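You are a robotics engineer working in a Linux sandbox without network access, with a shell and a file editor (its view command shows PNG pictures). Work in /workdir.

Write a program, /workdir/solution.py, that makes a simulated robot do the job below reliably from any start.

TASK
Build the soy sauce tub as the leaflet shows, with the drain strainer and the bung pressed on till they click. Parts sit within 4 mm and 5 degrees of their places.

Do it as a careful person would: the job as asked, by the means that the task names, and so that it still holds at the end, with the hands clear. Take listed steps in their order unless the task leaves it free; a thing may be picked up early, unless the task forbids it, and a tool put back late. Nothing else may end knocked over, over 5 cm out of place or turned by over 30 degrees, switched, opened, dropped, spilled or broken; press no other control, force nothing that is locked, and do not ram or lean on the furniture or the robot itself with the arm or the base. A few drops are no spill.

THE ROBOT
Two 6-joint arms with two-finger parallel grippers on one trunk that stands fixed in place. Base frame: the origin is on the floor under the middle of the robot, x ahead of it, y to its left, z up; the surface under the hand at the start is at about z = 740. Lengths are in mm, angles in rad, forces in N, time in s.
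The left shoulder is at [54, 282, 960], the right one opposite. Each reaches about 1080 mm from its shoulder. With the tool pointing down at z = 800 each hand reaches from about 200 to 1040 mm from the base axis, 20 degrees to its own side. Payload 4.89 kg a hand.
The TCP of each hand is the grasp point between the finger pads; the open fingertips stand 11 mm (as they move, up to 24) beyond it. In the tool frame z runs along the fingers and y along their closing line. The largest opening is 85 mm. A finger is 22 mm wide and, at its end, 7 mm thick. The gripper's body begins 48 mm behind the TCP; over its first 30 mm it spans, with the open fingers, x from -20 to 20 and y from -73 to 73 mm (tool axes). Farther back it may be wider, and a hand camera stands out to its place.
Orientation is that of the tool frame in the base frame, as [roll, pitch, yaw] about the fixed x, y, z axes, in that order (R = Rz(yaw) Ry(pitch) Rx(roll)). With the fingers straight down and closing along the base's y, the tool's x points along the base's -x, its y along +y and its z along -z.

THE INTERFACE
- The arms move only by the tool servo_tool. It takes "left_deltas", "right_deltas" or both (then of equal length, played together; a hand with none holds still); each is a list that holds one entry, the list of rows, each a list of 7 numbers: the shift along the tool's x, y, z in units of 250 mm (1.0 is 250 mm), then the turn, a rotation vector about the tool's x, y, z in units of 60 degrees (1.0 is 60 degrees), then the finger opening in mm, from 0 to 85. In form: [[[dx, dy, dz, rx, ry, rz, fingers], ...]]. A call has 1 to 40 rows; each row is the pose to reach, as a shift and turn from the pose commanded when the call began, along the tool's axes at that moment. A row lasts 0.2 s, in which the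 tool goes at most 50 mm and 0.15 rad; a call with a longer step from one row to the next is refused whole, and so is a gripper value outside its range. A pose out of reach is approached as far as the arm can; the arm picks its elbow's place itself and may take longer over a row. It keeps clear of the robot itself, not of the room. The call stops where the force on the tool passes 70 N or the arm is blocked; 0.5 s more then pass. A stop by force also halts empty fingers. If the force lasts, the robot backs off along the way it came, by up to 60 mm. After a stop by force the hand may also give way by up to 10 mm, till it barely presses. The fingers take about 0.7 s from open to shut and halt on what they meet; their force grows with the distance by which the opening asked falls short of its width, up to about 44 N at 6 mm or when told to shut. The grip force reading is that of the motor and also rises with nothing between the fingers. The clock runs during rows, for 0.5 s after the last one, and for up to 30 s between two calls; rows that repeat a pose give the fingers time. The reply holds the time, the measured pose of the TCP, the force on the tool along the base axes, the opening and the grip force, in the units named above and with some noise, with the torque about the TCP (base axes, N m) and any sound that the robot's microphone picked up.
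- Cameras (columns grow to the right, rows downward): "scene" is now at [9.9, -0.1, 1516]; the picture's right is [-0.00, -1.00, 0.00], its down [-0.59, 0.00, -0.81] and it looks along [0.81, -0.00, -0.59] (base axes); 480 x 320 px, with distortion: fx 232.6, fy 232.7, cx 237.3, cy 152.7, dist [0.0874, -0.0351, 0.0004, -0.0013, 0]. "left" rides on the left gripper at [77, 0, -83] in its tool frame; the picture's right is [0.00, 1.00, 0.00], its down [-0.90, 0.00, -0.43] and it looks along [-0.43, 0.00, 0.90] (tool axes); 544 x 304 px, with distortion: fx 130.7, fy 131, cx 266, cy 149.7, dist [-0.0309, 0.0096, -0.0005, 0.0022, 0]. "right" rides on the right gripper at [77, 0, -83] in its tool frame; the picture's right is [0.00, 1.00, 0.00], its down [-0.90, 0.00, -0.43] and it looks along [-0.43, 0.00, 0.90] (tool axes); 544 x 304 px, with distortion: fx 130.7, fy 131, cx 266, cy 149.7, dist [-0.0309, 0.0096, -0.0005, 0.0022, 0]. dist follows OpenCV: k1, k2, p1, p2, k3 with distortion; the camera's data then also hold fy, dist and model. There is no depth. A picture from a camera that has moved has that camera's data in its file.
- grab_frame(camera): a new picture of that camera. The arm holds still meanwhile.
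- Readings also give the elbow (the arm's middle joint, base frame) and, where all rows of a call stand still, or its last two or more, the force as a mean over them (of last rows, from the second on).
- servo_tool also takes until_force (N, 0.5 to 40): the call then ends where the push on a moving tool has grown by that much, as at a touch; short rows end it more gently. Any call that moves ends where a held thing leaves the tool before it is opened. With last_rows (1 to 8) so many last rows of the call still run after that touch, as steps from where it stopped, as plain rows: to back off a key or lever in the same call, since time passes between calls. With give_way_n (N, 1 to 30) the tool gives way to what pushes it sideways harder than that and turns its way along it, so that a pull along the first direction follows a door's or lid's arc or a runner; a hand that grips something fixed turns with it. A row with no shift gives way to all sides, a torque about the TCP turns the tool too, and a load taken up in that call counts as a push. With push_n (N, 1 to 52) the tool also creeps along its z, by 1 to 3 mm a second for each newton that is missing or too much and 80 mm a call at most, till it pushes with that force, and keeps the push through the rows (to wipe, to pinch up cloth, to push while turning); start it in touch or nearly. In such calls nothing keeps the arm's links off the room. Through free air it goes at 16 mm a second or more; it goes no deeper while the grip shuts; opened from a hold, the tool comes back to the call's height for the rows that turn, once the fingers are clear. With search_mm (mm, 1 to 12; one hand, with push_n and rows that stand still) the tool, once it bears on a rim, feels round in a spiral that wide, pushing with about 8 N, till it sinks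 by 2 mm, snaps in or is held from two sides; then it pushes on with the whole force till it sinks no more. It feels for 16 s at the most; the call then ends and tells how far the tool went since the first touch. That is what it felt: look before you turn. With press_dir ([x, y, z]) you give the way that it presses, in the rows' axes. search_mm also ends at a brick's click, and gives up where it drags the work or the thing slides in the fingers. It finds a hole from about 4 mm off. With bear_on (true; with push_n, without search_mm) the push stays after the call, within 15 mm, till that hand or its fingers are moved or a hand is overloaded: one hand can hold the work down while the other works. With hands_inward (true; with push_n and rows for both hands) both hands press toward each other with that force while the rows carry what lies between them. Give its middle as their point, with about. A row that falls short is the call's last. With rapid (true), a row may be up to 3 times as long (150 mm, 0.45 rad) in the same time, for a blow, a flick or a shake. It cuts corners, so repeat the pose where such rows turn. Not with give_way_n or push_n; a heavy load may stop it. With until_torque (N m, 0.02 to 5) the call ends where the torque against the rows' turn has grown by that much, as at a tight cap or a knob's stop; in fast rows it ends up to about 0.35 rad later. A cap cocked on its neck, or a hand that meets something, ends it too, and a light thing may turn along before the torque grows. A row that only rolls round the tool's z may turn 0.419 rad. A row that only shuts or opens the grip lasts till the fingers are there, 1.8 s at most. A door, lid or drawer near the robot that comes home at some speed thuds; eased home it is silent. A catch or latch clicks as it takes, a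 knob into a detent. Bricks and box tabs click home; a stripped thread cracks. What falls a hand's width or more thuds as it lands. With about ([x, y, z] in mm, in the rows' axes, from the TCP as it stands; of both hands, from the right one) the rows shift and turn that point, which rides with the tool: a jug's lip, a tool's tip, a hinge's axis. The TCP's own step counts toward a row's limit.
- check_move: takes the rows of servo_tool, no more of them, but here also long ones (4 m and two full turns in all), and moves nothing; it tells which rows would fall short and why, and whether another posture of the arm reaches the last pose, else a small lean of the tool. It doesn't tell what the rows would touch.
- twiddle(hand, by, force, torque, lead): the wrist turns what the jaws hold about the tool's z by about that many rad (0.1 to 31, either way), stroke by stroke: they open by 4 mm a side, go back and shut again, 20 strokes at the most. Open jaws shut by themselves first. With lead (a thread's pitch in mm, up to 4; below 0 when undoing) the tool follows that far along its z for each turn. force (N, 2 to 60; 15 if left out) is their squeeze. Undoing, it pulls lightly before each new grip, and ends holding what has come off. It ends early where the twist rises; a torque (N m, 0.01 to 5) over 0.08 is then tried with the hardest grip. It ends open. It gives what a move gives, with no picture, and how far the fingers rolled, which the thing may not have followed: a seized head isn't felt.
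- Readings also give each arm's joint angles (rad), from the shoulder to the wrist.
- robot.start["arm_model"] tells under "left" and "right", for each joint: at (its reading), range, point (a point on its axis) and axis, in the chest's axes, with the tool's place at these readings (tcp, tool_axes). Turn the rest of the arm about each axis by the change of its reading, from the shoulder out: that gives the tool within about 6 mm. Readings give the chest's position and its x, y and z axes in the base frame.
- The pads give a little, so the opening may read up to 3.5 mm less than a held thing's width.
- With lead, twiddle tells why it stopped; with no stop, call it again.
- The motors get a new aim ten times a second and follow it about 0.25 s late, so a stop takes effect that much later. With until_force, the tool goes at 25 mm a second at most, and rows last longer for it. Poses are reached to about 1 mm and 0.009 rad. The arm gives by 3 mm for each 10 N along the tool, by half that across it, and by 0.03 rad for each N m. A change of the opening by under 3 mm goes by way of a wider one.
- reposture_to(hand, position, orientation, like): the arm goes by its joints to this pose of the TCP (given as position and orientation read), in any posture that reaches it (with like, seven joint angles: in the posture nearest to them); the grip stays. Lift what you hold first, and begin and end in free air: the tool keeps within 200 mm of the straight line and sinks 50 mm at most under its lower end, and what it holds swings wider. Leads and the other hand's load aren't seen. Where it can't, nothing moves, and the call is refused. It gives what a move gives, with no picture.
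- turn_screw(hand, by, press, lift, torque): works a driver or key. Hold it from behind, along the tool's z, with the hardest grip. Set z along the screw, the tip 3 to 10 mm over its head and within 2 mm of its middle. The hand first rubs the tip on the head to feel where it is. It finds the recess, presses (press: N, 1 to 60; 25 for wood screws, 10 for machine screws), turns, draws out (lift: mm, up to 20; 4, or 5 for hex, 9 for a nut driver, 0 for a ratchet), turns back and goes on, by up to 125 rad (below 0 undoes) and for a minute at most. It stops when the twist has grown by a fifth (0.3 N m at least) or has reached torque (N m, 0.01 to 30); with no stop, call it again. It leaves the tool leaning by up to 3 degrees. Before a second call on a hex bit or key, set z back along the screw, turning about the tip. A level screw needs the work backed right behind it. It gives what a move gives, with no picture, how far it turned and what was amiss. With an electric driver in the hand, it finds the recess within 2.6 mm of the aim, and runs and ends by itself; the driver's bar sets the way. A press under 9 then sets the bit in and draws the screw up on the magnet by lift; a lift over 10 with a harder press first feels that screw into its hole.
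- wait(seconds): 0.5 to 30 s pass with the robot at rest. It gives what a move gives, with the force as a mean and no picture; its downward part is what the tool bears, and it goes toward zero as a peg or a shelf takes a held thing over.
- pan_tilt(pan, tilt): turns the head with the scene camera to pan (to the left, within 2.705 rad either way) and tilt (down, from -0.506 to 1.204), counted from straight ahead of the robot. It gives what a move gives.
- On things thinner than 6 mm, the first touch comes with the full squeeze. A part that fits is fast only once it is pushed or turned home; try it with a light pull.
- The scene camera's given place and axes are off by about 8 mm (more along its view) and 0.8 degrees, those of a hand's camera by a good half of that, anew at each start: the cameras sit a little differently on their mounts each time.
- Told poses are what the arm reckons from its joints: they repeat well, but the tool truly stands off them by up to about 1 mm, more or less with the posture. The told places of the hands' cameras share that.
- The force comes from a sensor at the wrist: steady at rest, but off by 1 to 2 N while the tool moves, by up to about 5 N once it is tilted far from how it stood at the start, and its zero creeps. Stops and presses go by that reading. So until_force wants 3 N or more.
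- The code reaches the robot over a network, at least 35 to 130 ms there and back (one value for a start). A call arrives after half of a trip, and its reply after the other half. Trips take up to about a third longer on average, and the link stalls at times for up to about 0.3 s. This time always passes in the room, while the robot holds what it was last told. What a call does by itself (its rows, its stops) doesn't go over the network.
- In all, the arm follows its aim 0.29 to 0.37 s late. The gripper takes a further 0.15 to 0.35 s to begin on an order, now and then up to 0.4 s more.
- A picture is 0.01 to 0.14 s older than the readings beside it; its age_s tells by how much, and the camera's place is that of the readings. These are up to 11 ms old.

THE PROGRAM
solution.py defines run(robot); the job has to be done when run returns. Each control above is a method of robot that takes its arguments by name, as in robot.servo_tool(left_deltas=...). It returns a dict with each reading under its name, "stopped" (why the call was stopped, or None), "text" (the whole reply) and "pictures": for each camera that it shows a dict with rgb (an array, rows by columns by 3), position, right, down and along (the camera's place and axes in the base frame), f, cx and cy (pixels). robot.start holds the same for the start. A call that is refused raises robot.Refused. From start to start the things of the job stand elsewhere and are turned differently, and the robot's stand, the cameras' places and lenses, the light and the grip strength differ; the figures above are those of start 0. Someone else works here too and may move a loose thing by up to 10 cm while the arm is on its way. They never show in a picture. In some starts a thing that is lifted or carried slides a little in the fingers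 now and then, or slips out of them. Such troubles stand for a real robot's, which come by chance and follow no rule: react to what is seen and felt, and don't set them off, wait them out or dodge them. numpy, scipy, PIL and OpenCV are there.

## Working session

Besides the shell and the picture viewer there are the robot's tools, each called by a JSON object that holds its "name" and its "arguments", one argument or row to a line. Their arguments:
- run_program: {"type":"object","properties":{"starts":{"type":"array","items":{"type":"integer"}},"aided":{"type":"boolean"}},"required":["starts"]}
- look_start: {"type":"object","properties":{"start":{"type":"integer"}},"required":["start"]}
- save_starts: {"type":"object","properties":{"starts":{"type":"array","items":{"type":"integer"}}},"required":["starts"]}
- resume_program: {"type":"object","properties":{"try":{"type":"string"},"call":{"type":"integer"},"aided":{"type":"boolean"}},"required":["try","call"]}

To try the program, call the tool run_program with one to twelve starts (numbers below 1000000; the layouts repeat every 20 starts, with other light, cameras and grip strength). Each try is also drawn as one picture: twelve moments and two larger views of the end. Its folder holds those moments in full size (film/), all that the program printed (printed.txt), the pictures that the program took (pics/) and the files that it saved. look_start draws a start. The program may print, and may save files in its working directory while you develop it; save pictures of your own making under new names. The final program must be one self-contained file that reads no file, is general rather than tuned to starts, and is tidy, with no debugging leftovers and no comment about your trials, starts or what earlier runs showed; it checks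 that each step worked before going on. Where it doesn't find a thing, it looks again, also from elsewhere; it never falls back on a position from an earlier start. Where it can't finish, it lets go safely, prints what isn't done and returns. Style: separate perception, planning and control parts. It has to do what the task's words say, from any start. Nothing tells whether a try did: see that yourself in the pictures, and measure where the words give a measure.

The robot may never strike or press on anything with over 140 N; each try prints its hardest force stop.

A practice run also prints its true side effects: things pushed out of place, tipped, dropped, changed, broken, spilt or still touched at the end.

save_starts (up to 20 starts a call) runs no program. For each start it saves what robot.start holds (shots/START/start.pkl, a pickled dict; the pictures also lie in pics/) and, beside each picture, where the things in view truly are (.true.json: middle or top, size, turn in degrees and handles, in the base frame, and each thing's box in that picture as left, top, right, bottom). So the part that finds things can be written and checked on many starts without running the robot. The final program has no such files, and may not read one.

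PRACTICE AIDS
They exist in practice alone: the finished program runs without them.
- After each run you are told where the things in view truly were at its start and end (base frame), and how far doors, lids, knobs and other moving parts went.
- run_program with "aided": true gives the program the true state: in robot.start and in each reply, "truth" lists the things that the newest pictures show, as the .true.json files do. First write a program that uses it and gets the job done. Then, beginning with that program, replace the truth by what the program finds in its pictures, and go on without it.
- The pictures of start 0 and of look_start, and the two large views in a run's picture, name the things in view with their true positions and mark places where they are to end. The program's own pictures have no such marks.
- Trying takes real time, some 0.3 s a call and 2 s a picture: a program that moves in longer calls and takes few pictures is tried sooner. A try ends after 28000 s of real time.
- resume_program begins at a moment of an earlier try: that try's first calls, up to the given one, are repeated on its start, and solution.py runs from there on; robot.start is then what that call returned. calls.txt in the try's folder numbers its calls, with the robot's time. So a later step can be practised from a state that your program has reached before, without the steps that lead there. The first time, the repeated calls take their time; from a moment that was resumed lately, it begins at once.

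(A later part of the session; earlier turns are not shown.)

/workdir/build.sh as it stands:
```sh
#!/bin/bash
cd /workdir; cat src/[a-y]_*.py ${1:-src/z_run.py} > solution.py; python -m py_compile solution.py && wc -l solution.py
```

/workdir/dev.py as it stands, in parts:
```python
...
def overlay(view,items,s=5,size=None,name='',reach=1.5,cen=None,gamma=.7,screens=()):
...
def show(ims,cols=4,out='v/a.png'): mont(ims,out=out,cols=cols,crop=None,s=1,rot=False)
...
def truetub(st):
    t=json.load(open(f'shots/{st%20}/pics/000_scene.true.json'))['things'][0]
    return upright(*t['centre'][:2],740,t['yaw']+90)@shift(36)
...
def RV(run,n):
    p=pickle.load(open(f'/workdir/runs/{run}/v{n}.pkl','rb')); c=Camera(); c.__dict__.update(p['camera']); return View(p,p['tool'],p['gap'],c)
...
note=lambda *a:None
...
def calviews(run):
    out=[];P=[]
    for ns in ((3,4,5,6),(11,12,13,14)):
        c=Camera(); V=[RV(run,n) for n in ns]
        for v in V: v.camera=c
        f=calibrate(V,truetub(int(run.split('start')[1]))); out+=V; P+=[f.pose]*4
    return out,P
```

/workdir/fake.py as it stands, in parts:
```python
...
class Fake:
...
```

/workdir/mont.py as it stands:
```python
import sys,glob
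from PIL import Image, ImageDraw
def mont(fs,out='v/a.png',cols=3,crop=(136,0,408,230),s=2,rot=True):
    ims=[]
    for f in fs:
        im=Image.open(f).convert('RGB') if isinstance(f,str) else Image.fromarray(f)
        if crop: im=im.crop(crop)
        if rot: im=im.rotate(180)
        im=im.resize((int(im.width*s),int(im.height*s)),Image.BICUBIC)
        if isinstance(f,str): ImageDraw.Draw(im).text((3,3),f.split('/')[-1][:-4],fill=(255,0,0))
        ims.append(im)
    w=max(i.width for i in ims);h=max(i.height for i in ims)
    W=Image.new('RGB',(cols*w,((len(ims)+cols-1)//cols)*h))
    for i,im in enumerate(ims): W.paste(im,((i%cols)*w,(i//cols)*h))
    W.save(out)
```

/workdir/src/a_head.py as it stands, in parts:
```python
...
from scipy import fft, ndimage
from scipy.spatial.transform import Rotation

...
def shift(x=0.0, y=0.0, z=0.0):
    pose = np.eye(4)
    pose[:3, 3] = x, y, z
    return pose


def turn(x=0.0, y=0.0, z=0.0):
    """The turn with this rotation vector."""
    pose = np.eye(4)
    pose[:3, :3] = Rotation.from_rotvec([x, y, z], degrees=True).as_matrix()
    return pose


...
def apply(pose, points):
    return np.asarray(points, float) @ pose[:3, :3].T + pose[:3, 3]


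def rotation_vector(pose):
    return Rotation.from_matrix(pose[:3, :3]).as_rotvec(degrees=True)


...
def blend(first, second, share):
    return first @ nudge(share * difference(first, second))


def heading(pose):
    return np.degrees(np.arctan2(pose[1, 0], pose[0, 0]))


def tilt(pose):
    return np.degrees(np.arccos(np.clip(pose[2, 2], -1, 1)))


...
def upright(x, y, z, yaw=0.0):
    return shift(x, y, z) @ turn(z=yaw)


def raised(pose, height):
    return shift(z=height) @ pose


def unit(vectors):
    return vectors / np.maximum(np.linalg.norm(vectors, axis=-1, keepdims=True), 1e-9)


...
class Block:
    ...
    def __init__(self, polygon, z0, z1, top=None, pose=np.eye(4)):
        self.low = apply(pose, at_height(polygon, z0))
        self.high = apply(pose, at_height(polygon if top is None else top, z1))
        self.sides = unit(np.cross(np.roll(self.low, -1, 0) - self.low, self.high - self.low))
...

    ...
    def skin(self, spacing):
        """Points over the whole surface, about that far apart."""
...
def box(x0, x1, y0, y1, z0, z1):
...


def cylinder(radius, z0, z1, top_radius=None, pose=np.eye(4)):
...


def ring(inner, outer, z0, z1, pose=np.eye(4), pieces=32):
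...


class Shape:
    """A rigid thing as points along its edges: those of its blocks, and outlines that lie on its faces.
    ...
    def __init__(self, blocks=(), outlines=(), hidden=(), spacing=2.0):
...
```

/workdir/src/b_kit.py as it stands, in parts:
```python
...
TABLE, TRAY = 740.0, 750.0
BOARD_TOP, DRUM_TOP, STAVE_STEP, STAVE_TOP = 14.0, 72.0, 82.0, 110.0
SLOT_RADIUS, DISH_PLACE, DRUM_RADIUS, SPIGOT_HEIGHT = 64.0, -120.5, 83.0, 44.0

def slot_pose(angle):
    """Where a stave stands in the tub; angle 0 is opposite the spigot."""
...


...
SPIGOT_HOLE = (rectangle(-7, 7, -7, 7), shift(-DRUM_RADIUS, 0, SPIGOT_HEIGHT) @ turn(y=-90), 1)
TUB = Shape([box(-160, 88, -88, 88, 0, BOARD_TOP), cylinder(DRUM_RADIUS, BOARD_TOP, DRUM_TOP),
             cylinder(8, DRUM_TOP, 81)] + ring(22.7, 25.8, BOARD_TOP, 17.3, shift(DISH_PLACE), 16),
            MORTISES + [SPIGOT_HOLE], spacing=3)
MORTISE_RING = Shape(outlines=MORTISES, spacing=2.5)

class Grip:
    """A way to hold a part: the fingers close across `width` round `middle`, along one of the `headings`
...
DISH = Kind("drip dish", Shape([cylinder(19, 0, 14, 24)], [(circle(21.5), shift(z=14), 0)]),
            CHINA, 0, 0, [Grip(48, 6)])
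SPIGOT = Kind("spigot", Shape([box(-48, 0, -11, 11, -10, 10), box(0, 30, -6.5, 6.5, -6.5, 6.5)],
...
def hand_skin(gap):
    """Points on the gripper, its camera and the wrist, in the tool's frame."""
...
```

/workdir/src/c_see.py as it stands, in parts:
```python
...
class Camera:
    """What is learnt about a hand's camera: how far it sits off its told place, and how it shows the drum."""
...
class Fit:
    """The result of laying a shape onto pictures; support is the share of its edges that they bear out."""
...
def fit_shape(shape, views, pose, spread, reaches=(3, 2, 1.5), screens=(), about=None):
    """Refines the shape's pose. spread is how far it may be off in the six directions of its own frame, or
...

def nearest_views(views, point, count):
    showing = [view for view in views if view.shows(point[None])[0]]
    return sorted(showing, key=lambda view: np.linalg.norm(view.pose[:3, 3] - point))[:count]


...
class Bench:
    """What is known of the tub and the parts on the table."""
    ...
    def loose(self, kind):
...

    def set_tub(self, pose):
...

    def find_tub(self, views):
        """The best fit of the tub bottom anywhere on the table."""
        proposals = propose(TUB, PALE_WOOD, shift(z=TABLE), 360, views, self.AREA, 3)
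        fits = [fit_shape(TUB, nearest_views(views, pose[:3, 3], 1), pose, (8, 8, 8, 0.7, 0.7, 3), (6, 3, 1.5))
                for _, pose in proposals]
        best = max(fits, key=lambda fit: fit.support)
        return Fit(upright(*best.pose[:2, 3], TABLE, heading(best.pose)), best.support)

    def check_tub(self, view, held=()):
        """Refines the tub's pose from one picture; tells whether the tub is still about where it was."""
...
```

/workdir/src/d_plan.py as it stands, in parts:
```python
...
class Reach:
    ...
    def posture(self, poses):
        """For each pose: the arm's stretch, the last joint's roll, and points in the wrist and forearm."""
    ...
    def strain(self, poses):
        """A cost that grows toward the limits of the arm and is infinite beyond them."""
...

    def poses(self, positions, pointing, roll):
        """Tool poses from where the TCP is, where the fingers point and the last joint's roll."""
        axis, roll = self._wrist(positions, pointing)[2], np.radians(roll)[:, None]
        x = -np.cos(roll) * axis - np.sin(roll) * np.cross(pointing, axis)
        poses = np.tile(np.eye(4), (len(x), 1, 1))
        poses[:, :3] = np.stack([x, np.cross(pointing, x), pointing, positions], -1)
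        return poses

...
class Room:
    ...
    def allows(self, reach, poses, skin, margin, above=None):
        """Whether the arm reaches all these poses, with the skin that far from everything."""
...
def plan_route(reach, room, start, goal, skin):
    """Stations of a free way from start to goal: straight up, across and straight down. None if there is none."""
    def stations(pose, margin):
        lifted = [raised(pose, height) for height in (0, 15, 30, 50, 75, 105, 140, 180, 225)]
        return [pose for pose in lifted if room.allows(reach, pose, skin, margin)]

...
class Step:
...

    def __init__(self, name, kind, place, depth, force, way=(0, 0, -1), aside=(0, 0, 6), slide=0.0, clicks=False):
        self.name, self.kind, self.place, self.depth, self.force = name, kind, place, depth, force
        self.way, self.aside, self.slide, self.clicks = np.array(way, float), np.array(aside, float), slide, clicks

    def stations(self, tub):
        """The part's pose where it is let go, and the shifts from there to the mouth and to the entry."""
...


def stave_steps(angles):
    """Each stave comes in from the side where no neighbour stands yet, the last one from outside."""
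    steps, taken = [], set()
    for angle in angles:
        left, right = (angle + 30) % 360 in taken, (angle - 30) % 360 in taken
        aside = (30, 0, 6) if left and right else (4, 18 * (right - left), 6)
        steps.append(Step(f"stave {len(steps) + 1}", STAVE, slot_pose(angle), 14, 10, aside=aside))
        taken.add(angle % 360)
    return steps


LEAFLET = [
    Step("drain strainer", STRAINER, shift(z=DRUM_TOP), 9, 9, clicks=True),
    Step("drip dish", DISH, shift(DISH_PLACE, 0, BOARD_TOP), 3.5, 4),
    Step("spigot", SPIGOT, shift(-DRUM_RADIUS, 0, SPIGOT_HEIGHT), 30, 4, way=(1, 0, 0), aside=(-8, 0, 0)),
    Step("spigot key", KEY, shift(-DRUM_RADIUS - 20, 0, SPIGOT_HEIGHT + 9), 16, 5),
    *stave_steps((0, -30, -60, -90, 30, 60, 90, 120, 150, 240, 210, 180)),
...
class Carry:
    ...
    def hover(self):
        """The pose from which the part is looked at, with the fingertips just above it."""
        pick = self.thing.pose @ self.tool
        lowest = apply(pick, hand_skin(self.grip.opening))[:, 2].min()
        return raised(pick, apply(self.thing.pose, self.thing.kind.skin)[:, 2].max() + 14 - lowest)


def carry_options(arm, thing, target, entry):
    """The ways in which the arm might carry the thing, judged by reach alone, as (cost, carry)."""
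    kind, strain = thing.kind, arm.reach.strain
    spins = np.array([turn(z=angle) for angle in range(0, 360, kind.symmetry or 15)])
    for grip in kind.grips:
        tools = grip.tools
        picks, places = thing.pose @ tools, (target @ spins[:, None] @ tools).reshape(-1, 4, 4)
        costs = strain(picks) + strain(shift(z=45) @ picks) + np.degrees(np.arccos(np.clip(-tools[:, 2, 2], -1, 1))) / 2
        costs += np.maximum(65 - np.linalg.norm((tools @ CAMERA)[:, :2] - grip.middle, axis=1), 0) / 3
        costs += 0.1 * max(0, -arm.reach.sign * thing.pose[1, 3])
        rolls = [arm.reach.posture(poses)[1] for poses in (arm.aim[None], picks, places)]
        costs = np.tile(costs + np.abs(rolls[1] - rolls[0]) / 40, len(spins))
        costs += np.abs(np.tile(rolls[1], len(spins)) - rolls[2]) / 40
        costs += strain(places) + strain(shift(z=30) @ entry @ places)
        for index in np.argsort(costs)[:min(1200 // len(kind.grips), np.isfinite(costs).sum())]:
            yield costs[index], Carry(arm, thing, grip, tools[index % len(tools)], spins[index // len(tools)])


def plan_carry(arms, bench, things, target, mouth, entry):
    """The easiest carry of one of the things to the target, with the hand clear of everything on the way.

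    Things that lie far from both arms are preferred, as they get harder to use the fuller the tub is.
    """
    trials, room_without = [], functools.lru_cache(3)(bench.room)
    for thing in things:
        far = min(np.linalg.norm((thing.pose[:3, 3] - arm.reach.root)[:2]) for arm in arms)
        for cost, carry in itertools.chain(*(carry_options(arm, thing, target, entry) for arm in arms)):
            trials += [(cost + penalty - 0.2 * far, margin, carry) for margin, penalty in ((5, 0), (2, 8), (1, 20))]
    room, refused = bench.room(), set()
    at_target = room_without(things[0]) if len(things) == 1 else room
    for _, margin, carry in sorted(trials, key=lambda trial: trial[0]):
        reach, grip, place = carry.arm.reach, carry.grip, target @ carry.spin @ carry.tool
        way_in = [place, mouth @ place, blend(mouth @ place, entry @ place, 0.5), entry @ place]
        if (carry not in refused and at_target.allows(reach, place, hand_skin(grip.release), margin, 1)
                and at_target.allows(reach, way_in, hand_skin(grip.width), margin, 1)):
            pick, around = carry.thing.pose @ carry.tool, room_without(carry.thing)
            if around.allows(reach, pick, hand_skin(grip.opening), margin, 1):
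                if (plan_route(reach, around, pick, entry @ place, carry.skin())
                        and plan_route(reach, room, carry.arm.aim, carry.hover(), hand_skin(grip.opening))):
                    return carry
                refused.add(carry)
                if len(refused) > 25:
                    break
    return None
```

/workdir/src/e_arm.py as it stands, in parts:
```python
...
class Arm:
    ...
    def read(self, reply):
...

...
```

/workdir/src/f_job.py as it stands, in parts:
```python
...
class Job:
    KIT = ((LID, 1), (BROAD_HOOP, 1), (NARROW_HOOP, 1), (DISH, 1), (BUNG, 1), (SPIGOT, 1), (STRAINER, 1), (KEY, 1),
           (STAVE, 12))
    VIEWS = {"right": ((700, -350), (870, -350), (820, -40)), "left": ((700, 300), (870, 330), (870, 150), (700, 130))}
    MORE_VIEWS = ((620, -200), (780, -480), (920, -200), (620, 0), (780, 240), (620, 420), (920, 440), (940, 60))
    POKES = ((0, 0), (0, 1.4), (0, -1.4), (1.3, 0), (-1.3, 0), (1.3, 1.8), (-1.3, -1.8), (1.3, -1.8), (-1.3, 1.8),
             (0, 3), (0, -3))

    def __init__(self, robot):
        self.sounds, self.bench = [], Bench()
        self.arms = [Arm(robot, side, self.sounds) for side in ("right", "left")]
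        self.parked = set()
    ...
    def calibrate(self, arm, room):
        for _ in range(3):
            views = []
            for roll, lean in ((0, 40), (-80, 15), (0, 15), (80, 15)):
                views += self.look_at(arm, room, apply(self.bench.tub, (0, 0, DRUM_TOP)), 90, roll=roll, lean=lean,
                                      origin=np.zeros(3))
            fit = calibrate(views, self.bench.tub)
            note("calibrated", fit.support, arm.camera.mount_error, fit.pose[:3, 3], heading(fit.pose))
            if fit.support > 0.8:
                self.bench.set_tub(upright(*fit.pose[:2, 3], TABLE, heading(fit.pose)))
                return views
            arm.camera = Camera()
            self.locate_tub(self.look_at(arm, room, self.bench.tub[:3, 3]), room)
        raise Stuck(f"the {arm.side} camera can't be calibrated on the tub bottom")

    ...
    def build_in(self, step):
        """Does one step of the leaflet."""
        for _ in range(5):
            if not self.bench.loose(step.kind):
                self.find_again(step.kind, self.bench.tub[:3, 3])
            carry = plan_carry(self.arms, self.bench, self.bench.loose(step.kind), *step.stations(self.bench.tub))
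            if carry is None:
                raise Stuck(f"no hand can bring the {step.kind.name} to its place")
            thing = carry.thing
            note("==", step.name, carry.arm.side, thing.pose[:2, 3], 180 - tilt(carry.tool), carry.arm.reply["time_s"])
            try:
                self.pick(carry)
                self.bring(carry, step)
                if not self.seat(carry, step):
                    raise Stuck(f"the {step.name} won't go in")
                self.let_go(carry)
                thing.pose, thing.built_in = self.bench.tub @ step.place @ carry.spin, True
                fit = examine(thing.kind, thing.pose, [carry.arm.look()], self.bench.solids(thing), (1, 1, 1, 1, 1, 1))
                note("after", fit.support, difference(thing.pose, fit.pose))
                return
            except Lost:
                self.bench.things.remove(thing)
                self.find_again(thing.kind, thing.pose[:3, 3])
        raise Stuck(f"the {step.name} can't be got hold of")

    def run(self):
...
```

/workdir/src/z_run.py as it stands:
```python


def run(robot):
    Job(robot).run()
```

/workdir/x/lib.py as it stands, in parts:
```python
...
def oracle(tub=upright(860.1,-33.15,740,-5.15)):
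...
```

View /workdir/v/a.png

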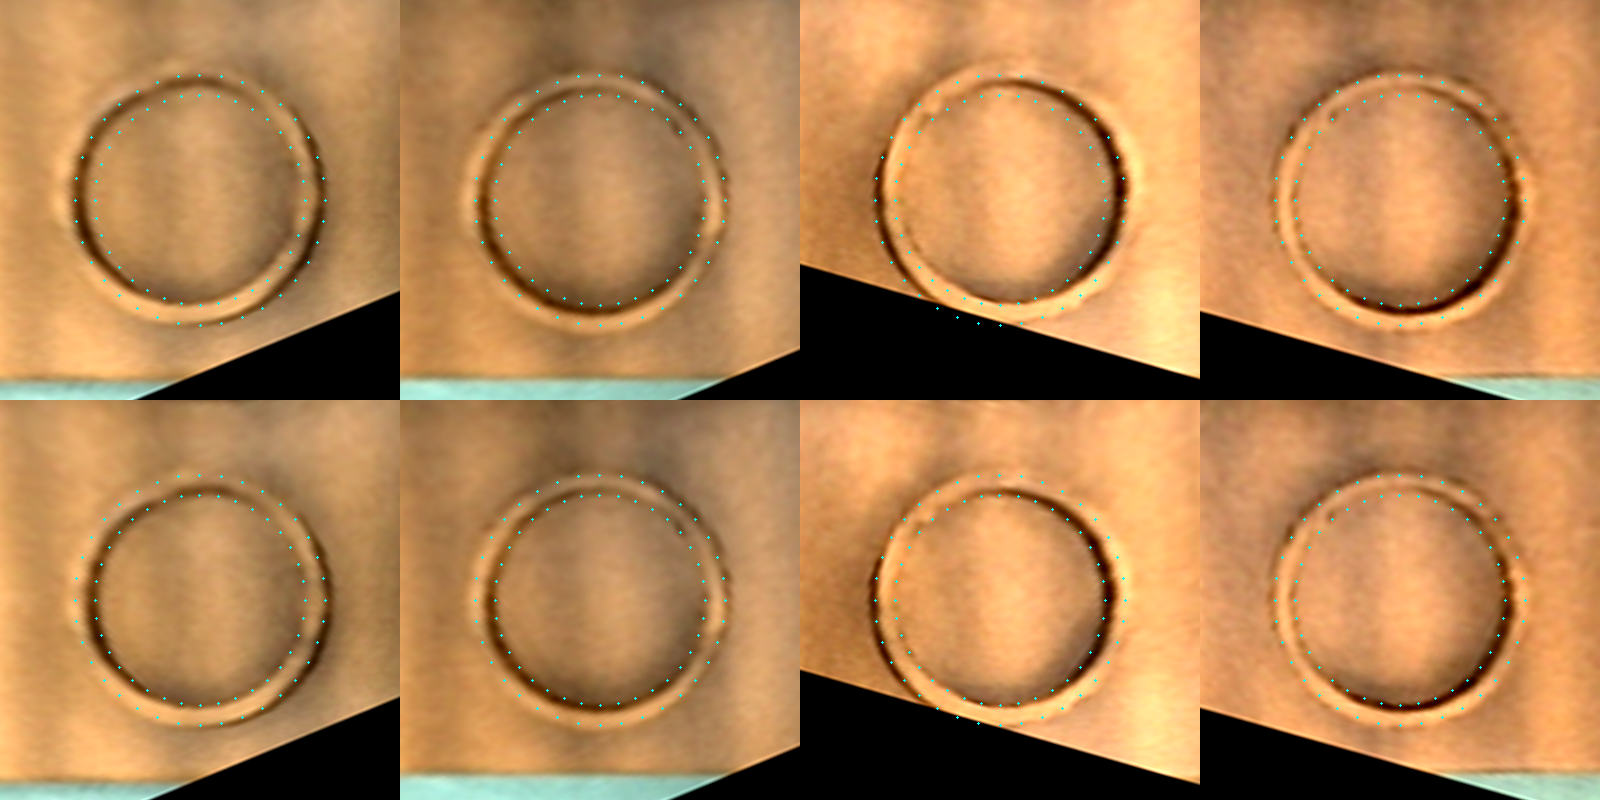

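```bash
cd /workdir && python - <<'EOF'
import re
def sub(f,a,b):
    s=open(f).read(); assert s.count(a)==1,(f,a,s.count(a)); open(f,'w').write(s.replace(a,b))
sub('src/b_kit.py','64.0, -120.5, 83.0, 44.0','64.0, -125.0, 83.0, 44.0')
sub('src/b_kit.py','box(-160, 88, -88, 88, 0, BOARD_TOP)','box(-161, 89, -89, 89, 0, BOARD_TOP)')
sub('src/b_kit.py','ring(22.7, 25.8, BOARD_TOP, 17.3,','ring(22.6, 25.4, BOARD_TOP, 20,')
sub('src/b_kit.py','[Grip(48, 6)]','[Grip(48, 8)]')
sub('src/d_plan.py','BOARD_TOP), 3.5, 4)','BOARD_TOP), 6, 4)')
sub('src/c_see.py','''        fits = [fit_shape(TUB, nearest_views(views, pose[:3, 3], 1), pose, (8, 8, 8, 0.7, 0.7, 3), (6, 3, 1.5))
                for _, pose in proposals]
        best = max(fits, key=lambda fit: fit.support)
        return Fit(upright(*best.pose[:2, 3], TABLE, heading(best.pose)), best.support)
''','''        fits = [fit_shape(TUB, nearest_views(views, pose[:3, 3], 1), pose, (8, 8, 8, 0.7, 0.7, 3), (6, 3, 1.5))
                for _, pose in proposals]
        best = max(fits, key=lambda fit: fit.support)
        pose = face_front(nearest_views(views, best.pose[:3, 3], 1), best.pose)
        return Fit(upright(*pose[:2, 3], TABLE, heading(pose)), best.support)
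''')
sub('src/c_see.py','''def nearest_views(''','''def face_front(views, tub):
    """The tub's pose turned by that quarter at which the pictures show the long end of its board."""
    supports = [fit_shape(TUB_FRONT, views, tub @ turn(z=angle), (0.5, 0.5, 0, 0, 0, 0.3), (2, 1.5)).support
                for angle in range(0, 360, 90)]
    note("front", np.array(supports) * 100)
    return tub @ turn(z=90 * np.argmax(supports))


def nearest_views(''')
sub('src/b_kit.py','''MORTISE_RING =''','''TUB_FRONT = Shape([box(-161, -60, -89, 89, 0, BOARD_TOP)], [SPIGOT_HOLE],
                  [box(-100, 89, -89.5, 89.5, 0, BOARD_TOP + 0.5), cylinder(DRUM_RADIUS, BOARD_TOP, DRUM_TOP)], spacing=3)
MORTISE_RING =''')
sub('src/f_job.py','''                self.bench.set_tub(upright(*fit.pose[:2, 3], TABLE, heading(fit.pose)))''','''                self.bench.set_tub(upright(*fit.pose[:2, 3], TABLE, heading(face_front(views, fit.pose))))''')
sub('src/d_plan.py','''    def poses(self, positions, pointing, roll):''','''    def eased(self, pose, most=12):
        """The pose, leant about the fingertips toward the shoulder by as little as brings it within reach."""
        tips = apply(pose, (0, 0, 20))
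        axis = unit(np.cross(tips - self.root, (0, 0, 1)))
        leant = np.array([shift(*tips) @ turn(*angle * axis) @ shift(*-tips) @ pose for angle in range(most + 1)])
        return leant[np.argmax(self.posture(leant)[0] < self.MOST_STRETCH - 1)]

    def poses(self, positions, pointing, roll):''')
sub('src/d_plan.py','lifted = [raised(pose, height) for height in (0, 15, 30, 50, 75, 105, 140, 180, 225)]','lifted = [pose] + [reach.eased(raised(pose, height), height // 10) for height in (15, 30, 50, 75, 105, 140, 180)]')
sub('src/d_plan.py','return raised(pick, apply(self.thing.pose, self.thing.kind.skin)[:, 2].max() + 14 - lowest)','return self.arm.reach.eased(raised(pick, apply(self.thing.pose, self.thing.kind.skin)[:, 2].max() + 14 - lowest))')
sub('src/d_plan.py','strain(shift(z=30) @ entry @ places)','strain(entry @ places)')
EOF
./build.sh; cat > t14.py <<'EOF'
from dev import *
import dev
dev.note=print
for r in ('012_start2','012_start0','012_start12'):
    v=RV(r,2); v.camera=Camera(); f=Bench().find_tub([v]); print(f.pose[:2,3],heading(f.pose),f.support)
    V,P=calviews(r); face_front(V[:4],P[0]); face_front(V[4:],P[4])
EOF
python t14.py; OMP_NUM_THREADS=1 python sim.py 7 9 13 14 15
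```

```text
1325 solution.py
front [91.84 32.99 39.39 25.25]
[862.74 -32.78] -5.3515753677753874 0.9305354558610709
front [87.57 26.39 28.75 26.98]
front [89.7  40.38 40.06 37.96]
front [84.85 28.71 38.38 24.75]
[865.82 -30.19] 8.758989240585636 0.8765060240963856
front [96.59 27.   25.08 27.29]
front [90.18 33.67 42.18 30.  ]
front [39.39 65.35  0.   51.47]
[829.35 -69.39] -90.22290311101425 0.6962209302325582
front [83.06 31.57 34.71 33.57]
front [81.31 30.5  26.54 34.6 ]
The tub is built.
7 [873.8  -66.76] -6.0 sim 369 cpu 6 slowest 0.2 r10 l0 r0 r0 r50(00) r40(01) r50(02) l40(03) l40(13) l40(10) l25(12) l35(14) l40(11) l20(15) l20(04) l5(05) r0 r0 l40 l25
Stopped: no hand can bring the stave to its place. Not done: stave 12, broad hoop, narrow hoop, lid, bung.
9 [871.99 -67.37] 1.0 sim 280 cpu 5 slowest 0.3 r5 l0 r0 r0 r50(00) r40(01) r50(02) l40(03) l40(13) l40(10) l25(12) l35(14) l0(15) l35(04) l20(05)
The tub is built.
13 [870. -74.] 0.0 sim 374 cpu 6 slowest 0.3 r5 l0 r0 r0 r50(00) r40(01) r50(02) l40(03) l40(13) l40(10) l25(12) l30(11) l0(15) l40(04) l15(14) l5(05) r0 r0 l35 l25
Stopped: no hand can bring the stave to its place. Not done: stave 12, broad hoop, narrow hoop, lid, bung.
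14 [872.95 -66.88] -3.0 sim 281 cpu 5 slowest 0.3 r10 l0 r0 r0 r50(00) r40(01) r50(02) l40(03) l40(13) l40(10) l25(12) l35(14) l0(15) l40(04) l20(05)
Stopped: no hand can bring the stave to its place. Not done: stave 12, broad hoop, narrow hoop, lid, bung.
15 [871.98 -72.26] -2.0 sim 280 cpu 4 slowest 0.3 r5 l0 r0 r0 r50(00) r40(01) r50(02) l40(03) l40(13) l40(10) l25(12) l35(14) l0(15) l40(04) l20(05)
```

{"name": "save_starts", "arguments": {
  "starts": [33,53]
}}

```text
shots/33: start.pkl, pics/000_scene.true.json, pics/000_right.true.json, pics/000_left.true.json
shots/53: start.pkl, pics/000_scene.true.json, pics/000_right.true.json, pics/000_left.true.json
```

```bash
cd /workdir && python - <<'EOF'
from dev import *
for s in (13,33,53): print(s,truetub.__call__(s)[:2,3] if s<20 else json.load(open(f'shots/{s}/pics/000_scene.true.json'))['things'][0]['centre'], json.load(open(f'shots/{s}/pics/000_scene.true.json'))['things'][0]['centre'])
ims=[]
for r in ('012_start2','012_start12'):
    v=RV(r,2); t=truetub(int(r.split('start')[1])); ims.append(overlay(v,[(TUB,t)],2,size=(700,560),cen=t[:3,3]))
show(ims,2)
EOF
```

```text
13 [870. -74.] [834.0, -74.0, 780.0]
33 [834.0, -74.0, 780.0] [834.0, -74.0, 780.0]
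53 [834.0, -74.0, 780.0] [834.0, -74.0, 780.0]
```

View /workdir/v/a.png

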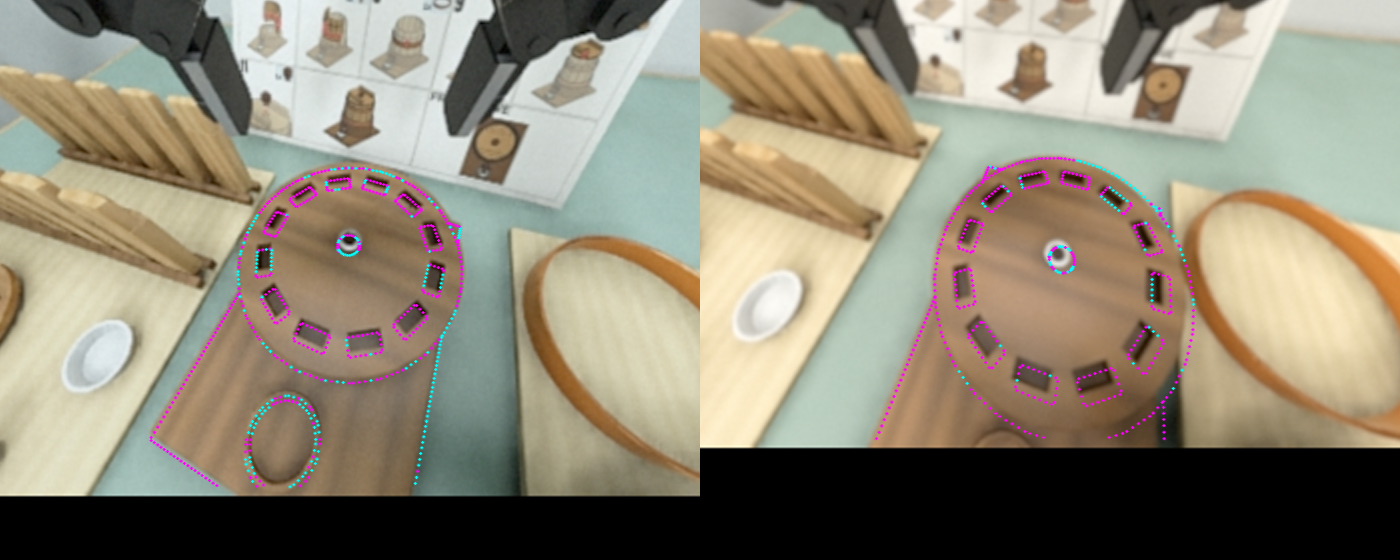

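```bash
cd /workdir && cat > ed.py <<'EOF'
def sub(f,a,b):
    f='/workdir/src/'+f; s=open(f).read(); assert s.count(a)==1,(f,a,s.count(a)); open(f,'w').write(s.replace(a,b))
EOF
python - <<'EOF'
from ed import sub
sub('f_job.py','(870, -350), (820, -40))','(870, -350), (740, -40))')
sub('c_see.py','''    """The tub's pose turned by that quarter at which the pictures show the long end of its board."""
    supports = [fit_shape(TUB_FRONT, views, tub @ turn(z=angle), (0.5, 0.5, 0, 0, 0, 0.3), (2, 1.5)).support
                for angle in range(0, 360, 90)]
    note("front", np.array(supports) * 100)
    return tub @ turn(z=90 * np.argmax(supports))
''','''    """The tub's pose turned on by whole slots, till the long end of its board is where the pictures show it."""
    poses = [tub @ turn(z=angle) for angle in range(0, 360, 30)]
    fits = [fit_shape(TUB_FRONT, views, pose, (0.5, 0.5, 0, 0, 0, 0.3), (2, 1.5)) for pose in poses]
    best = np.argmax([fit.support for fit in fits])
    note("front", best, np.array([fit.support for fit in fits]) * 100)
    return Fit(upright(*tub[:2, 3], TABLE, heading(poses[best])), fits[best].support)
''')
sub('c_see.py','''        pose = face_front(nearest_views(views, best.pose[:3, 3], 1), best.pose)
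        return Fit(upright(*pose[:2, 3], TABLE, heading(pose)), best.support)
''','''        return Fit(face_front(nearest_views(views, best.pose[:3, 3], 1), best.pose).pose, best.support)
''')
sub('f_job.py','''            if fit.support > 0.8:
                self.bench.set_tub(upright(*fit.pose[:2, 3], TABLE, heading(face_front(views, fit.pose))))''','''            front = face_front(views, fit.pose)
            if fit.support > 0.8 and front.support > 0.6:
                self.bench.set_tub(front.pose)''')
EOF
./build.sh; cat > t15.py <<'EOF'
import sys; sys.argv=['x']
exec(open('sim.py').read())
_p=plan_carry
def plan_carry(arms,bench,things,target,mouth,entry):
    c=_p(arms,bench,things,target,mouth,entry)
    if c is None:
        room=bench.room()
        for thing in things:
          for arm in arms:
            for cost,carry in carry_options(arm,thing,target,entry):
                reach,grip,place=arm.reach,carry.grip,target@carry.spin@carry.tool
                way_in=[place, mouth @ place, blend(mouth @ place, entry @ place, 0.5), entry @ place]
                pick=thing.pose@carry.tool; around=bench.room(thing)
                print(arm.side,round(cost),rotation_vector(carry.tool),180-tilt(carry.tool),[room.allows(reach,place,hand_skin(grip.release),1,1),room.allows(reach,way_in,hand_skin(grip.width),1,1),around.allows(reach,pick,hand_skin(grip.opening),1,1),bool(plan_route(reach,around,pick,entry@place,carry.skin())),bool(plan_route(reach,room,arm.aim,carry.hover(),hand_skin(grip.opening)))],reach.posture(np.array([pick,place,entry@place]))[:2])
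    return c
st=9
t=json.load(open(f'/workdir/shots/{st}/pics/000_scene.true.json'))['things'][0]
tub,T=oracle(upright(*t['centre'][:2],740,t['yaw']+90)@shift(36))
def survey(s): s.bench.tub,s.bench.things=tub,T
Job.survey=survey; r=Fake(st); SLOW=0; run(r)
EOF
python t15.py
```

```text
1326 solution.py
Stopped: no hand can bring the stave to its place. Not done: stave 12, broad hoop, narrow hoop, lid, bung.
```

```bash
cd /workdir && python - <<'EOF'
from ed import sub
sub('a_head.py','from scipy.spatial.transform','from scipy.optimize import linear_sum_assignment\nfrom scipy.spatial.transform')
sub('d_plan.py','''    def __init__(self, name, kind, place, depth, force, way=(0, 0, -1), aside=(0, 0, 6), slide=0.0, clicks=False):
''','''    def __init__(self, name, kind, place, depth, force, way=(0, 0, -1), aside=(0, 0, 6), slide=0.0, clicks=False,
                 neighbours=()):
        self.neighbours = neighbours
''')
sub('d_plan.py','''slot_pose(angle), 14, 10, aside=aside))''','''slot_pose(angle), 14, 10, aside=aside,
                          neighbours=[1] * left + [-1] * right))''')
sub('d_plan.py','''def plan_carry(arms, bench, things, target, mouth, entry):
    """The easiest carry of one of the things to the target, with the hand clear of everything on the way.

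    Things that lie far from both arms are preferred, as they get harder to use the fuller the tub is.
    """
    trials, room_without = [], functools.lru_cache(3)(bench.room)
    for thing in things:
        far = min(np.linalg.norm((thing.pose[:3, 3] - arm.reach.root)[:2]) for arm in arms)
        for cost, carry in itertools.chain(*(carry_options(arm, thing, target, entry) for arm in arms)):
            trials += [(cost + penalty - 0.2 * far, margin, carry) for margin, penalty in ((5, 0), (2, 8), (1, 20))]
''','''def burdens(arms, tub, things, later_steps):
    """For each of several like things: the least that the later steps cost with the others, if it is used now."""
    def least_cost(thing, step):
        target, _, entry = step.stations(tub)
        return min(next((cost for cost, carry in carry_options(arm, thing, target, entry)
                         if all(-side * carry.tool[1, 2] < 0.2 for side in step.neighbours)), 300) for arm in arms)

    costs = np.array([[least_cost(thing, step) for step in later_steps] for thing in things])
    others = [np.delete(costs, index, 0) for index in range(len(things))]
    return [table[linear_sum_assignment(table)].sum() for table in others]


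def plan_carry(arms, bench, things, target, mouth, entry, later_steps=()):
    """The easiest carry of one of the things to the target, with the hand clear of everything on the way."""
    trials, room_without = [], functools.lru_cache(3)(bench.room)
    for thing, burden in zip(things, burdens(arms, bench.tub, things, later_steps)):
        for cost, carry in itertools.chain(*(carry_options(arm, thing, target, entry) for arm in arms)):
            trials += [(cost + penalty + burden, margin, carry) for margin, penalty in ((5, 0), (2, 8), (1, 20))]
''')
sub('f_job.py','''self.bench.loose(step.kind), *step.stations(self.bench.tub))''','''self.bench.loose(step.kind), *step.stations(self.bench.tub),
                               [later for later in LEAFLET[LEAFLET.index(step) + 1:] if later.kind is step.kind])''')
EOF
./build.sh; (OMP_NUM_THREADS=1 python sim.py 0 1 2 3 4 5 6 7 8 9 & OMP_NUM_THREADS=1 python sim.py 10 11 12 13 14 15 16 17 18 19 ; wait) | grep -v "is built"
```

```text
1339 solution.py
10 [870.91 -64.51] -4.0 sim 375 cpu 7 slowest 0.3 r5 l0 r0 r0 r45(01) r45(02) r35(00) l40(05) l45(13) l40(10) l30(11) l25(12) l5(14) l20(04) l15(03) l10(15) r0 r0 l35 l25
11 [842.98 -31.26] -2.0 sim 382 cpu 7 slowest 0.4 r5 l0 r0 r0 l45(13) r40(01) r40(00) l40(04) l40(10) l25(12) l30(11) l0(02) l0(14) l15(05) l5(03) l0(15) r0 r0 l15 l15
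12 [826. -73.] 0.0 sim 382 cpu 7 slowest 0.4 r0 l0 r0 r0 l45(13) r40(01) r40(00) l40(04) l40(10) l25(12) l30(11) l5(14) l0(15) l15(05) l10(02) l5(03) r0 r0 l20 l20
13 [870. -74.] 0.0 sim 374 cpu 7 slowest 0.3 r5 l0 r0 r0 r45(01) r45(02) r40(00) l40(05) l40(13) l40(10) l30(11) l25(12) l0(14) l40(04) l20(03) l5(15) r0 r0 l35 l25
14 [872.95 -66.88] -3.0 sim 375 cpu 7 slowest 0.3 r10 l0 r0 r0 r45(01) r45(02) r35(00) l40(05) l40(13) l40(10) l30(11) l25(12) l0(14) l40(04) l20(03) l5(15) r0 r0 l35 l25
15 [871.98 -72.26] -2.0 sim 375 cpu 7 slowest 0.4 r5 l0 r0 r0 r45(01) r35(00) r50(02) l40(05) l40(13) l40(10) l30(11) l25(12) l0(14) l40(04) l20(03) l5(15) r0 r0 l35 l25
16 [834.45 -36.75] 10.0 sim 384 cpu 7 slowest 0.4 r5 l0 r0 r0 l40(13) r45(01) r35(00) l40(04) l40(10) l25(12) l30(11) l0(02) l0(14) l15(05) l10(03) l0(15) r0 r0 l15 l15
17 [844.95 -32.12] 3.0 sim 381 cpu 7 slowest 0.4 r5 l0 r0 r0 l45(13) r40(01) r40(00) l40(04) l40(10) l25(12) l30(11) l5(14) l0(15) l15(05) l10(02) l5(03) r0 r0 l15 l20
18 [840.8  -55.76] -6.0 sim 368 cpu 7 slowest 0.3 r0 l0 r0 r0 r40(01) r40(00) l45(04) l40(03) l40(13) l40(10) l25(12) l10(14) l40(11) l15(05) l10(02) l0(15) r0 r0 l25 l20
19 [856.99 -58.63] -1.0 sim 373 cpu 7 slowest 0.3 r5 l0 r0 r0 r45(01) r45(02) r40(00) l40(05) l40(13) l40(10) l30(11) l25(12) l0(14) l35(04) l15(03) l5(15) r0 r0 l25 l25
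0 [871.56 -30.37] 9.0 sim 383 cpu 8 slowest 0.4 r10 l0 r0 r0 l45(13) r40(01) r30(00) l40(04) l40(10) l25(12) l30(11) l15(14) l0(15) l20(05) l15(03) l5(02) r0 r0 l20 l20
1 [844.98 -22.26] -2.0 sim 381 cpu 7 slowest 0.4 r5 l0 r0 r0 l45(13) r40(01) r40(00) l40(04) l40(10) l25(12) l30(11) l0(02) l0(14) l15(05) l5(03) l0(15) r0 r0 l15 l15
2 [859.86 -33.14] -5.0 sim 369 cpu 7 slowest 0.3 r10 l0 r0 r0 r45(01) r35(00) l45(04) l40(03) l45(13) l40(10) l25(12) l10(14) l45(11) l15(05) l10(02) l0(15) r0 r0 l25 l20
3 [840.56 -60.63] -9.0 sim 369 cpu 7 slowest 0.3 r0 l0 r0 r0 r40(01) r40(00) l45(04) l40(03) l40(13) l30(11) l40(10) l10(14) l25(12) l15(05) l10(02) l0(15) r0 r0 l25 l20
4 [867.98 -33.26] -2.0 sim 373 cpu 7 slowest 0.4 r10 l0 r0 r0 r45(01) r35(00) r50(02) l40(05) l40(13) l40(10) l30(11) l25(12) l0(14) l20(04) l15(03) l5(15) r0 r0 l25 l20
5 [849. -32.] 0.0 sim 379 cpu 7 slowest 0.4 r5 l0 r0 r0 l45(13) r40(01) r40(00) l40(04) l40(10) l25(12) l30(11) l5(14) l0(15) l15(05) l10(02) l5(03) r0 r0 l20 l20
6 [862.65 -45.99] 8.0 sim 384 cpu 7 slowest 0.4 r5 l0 r0 r0 l45(13) r40(01) r40(00) l40(04) l40(10) l25(12) l30(11) l15(14) l0(15) l35(03) l15(05) l10(02) r0 r0 l20 l20
7 [873.8  -66.76] -6.0 sim 369 cpu 6 slowest 0.3 r10 l0 r0 r0 r45(01) r45(02) r40(00) l40(05) l40(13) l40(10) l25(12) l35(14) l40(11) l35(04) l20(03) l5(15) r0 r0 l40 l25
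8 [860.91 -37.51] -4.0 sim 370 cpu 7 slowest 0.4 r10 l0 r0 r0 r45(01) r40(00) l45(04) l40(03) l45(13) l40(10) l25(12) l10(14) l40(11) l15(05) l10(02) l5(15) r0 r0 l25 l20
9 [871.99 -67.37] 1.0 sim 376 cpu 7 slowest 0.3 r5 l0 r0 r0 r45(01) r45(02) r35(00) l40(05) l40(13) l40(10) l30(11) l25(12) l0(14) l35(04) l20(03) l10(15) r0 r0 l30 l25
```

```bash
cd /workdir && python - <<'EOF'
from ed import sub
sub('d_plan.py','''            if around.allows(reach, pick, hand_skin(grip.opening), margin, 1):''','''            if all(around.allows(reach, pick, hand_skin(gap), margin, 1) for gap in (grip.opening, grip.width)):''')
EOF
./build.sh; (OMP_NUM_THREADS=1 python sim.py 0 1 2 3 4 5 6 7 8 9 & OMP_NUM_THREADS=1 python sim.py 10 11 12 13 14 15 16 17 18 19 ; wait) | grep -v "is built" | cut -d' ' -f1,9- | cut -c1-170
```

```text
1339 solution.py
0 slowest 0.8 r10 l0 r0 r0 l50(05) r40(00) r40(01) l40(02) l30(11) l25(12) l35(13) l40(10) l0(14) l20(04) l15(03) l5(15) r0 r0 l20 l20
1 slowest 0.7 r5 l0 r0 r0 l50(05) r35(00) r40(01) l40(02) l30(11) l25(12) l10(13) l40(10) l0(14) l15(04) l5(03) l0(15) r0 r0 l15 l15
2 slowest 0.4 r10 l0 r0 r0 r50(00) r40(01) l40(02) l40(03) l30(11) l35(13) l40(10) l10(14) l25(12) l15(05) l10(04) l0(15) r0 r0 l25 l20
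3 slowest 0.4 r0 l0 r0 r0 r35(00) r40(01) l45(02) l40(03) l30(11) l30(12) l35(13) l40(10) l5(14) l15(05) l10(04) l0(15) r0 r0 l25 l20
4 slowest 0.5 r10 l0 r0 r0 r50(00) r40(01) r50(02) l40(03) l30(11) l25(12) l15(13) l40(10) l0(14) l20(05) l15(04) l5(15) r0 r0 l25 l20
5 slowest 0.6 r5 l0 r0 r0 l50(05) r40(00) r40(01) l40(02) l30(11) l25(12) l10(13) l40(10) l0(14) l15(04) l10(03) l5(15) r0 r0 l20 l20
6 slowest 0.8 r5 l0 r0 r0 l50(05) r40(00) r40(01) l40(02) l30(11) l25(12) l15(13) l40(10) l0(14) l35(04) l15(03) l10(15) r0 r0 l20 l20
7 8 slowest 0.5 r10 l0 r0 r0 r50(00) r40(01) r50(02) l40(03) l40(15) l25(12) l30(11) l35(13) l40(10) l35(05) l20(04) l5(14) r0 r0 l40 l25
8 slowest 0.5 r10 l0 r0 r0 r50(00) r40(01) l40(02) l40(03) l30(11) l25(12) l15(13) l40(10) l5(14) l15(05) l10(04) l5(15) r0 r0 l25 l20
9 slowest 0.5 r5 l0 r0 r0 r50(00) r40(01) r50(02) l40(03) l35(13) l25(12) l30(11) l40(10) l0(14) l35(05) l20(04) l10(15) r0 r0 l30 l25
10 slowest 0.5 r5 l0 r0 r0 r50(00) r40(01) r50(02) l40(03) l35(13) l25(12) l30(11) l40(10) l5(14) l20(05) l15(04) l10(15) r0 r0 l35 l25
11 slowest 0.7 r5 l0 r0 r0 l50(05) r35(00) r40(01) l40(02) l30(11) l25(12) l10(13) l40(10) l0(14) l15(04) l5(03) l0(15) r0 r0 l15 l15
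12 slowest 1.2 r0 l0 r0 r0 l50(05) r40(00) r40(01) l40(02) l25(12) l30(11) l10(13) l40(10) l0(14) l15(04) l10(03) l5(15) r0 r0 l20 l20
13 slowest 0.5 r5 l0 r0 r0 r50(00) r40(01) r50(02) l40(03) l35(13) l25(12) l30(11) l40(10) l0(14) l40(04) l20(05) l5(15) r0 r0 l35 l25
14 slowest 0.7 r10 l0 r0 r0 r50(00) r40(01) r50(02) l40(03) l35(13) l25(12) l30(11) l40(10) l0(14) l40(04) l20(05) l5(15) r0 r0 l35 l25
15 slowest 0.6 r5 l0 r0 r0 r50(00) r40(01) r50(02) l40(03) l35(13) l25(12) l30(11) l40(10) l0(14) l40(04) l20(05) l5(15) r0 r0 l35 l25
16 slowest 0.4 r5 l0 r0 r0 l35(13) r45(00) r40(01) l40(02) l35(10) l25(12) l30(11) l0(03) l0(14) l15(05) l10(04) l0(15) r0 r0 l15 l15
17 slowest 0.7 r5 l0 r0 r0 l35(13) r40(00) r40(01) l40(02) l25(12) l35(10) l30(11) l5(14) l0(15) l15(05) l10(04) l5(03) r0 r0 l15 l20
18 8 slowest 0.4 r0 l0 r0 r0 r40(00) r40(01) l40(02) l40(03) l30(11) l25(12) l10(13) l40(10) l5(14) l15(05) l10(04) l0(15) r0 r0 l25 l20
19 slowest 0.4 r5 l0 r0 r0 r50(00) r40(01) r50(02) l40(03) l30(11) l35(13) l40(10) l25(12) l0(14) l35(05) l15(04) l5(15) r0 r0 l25 l25
```

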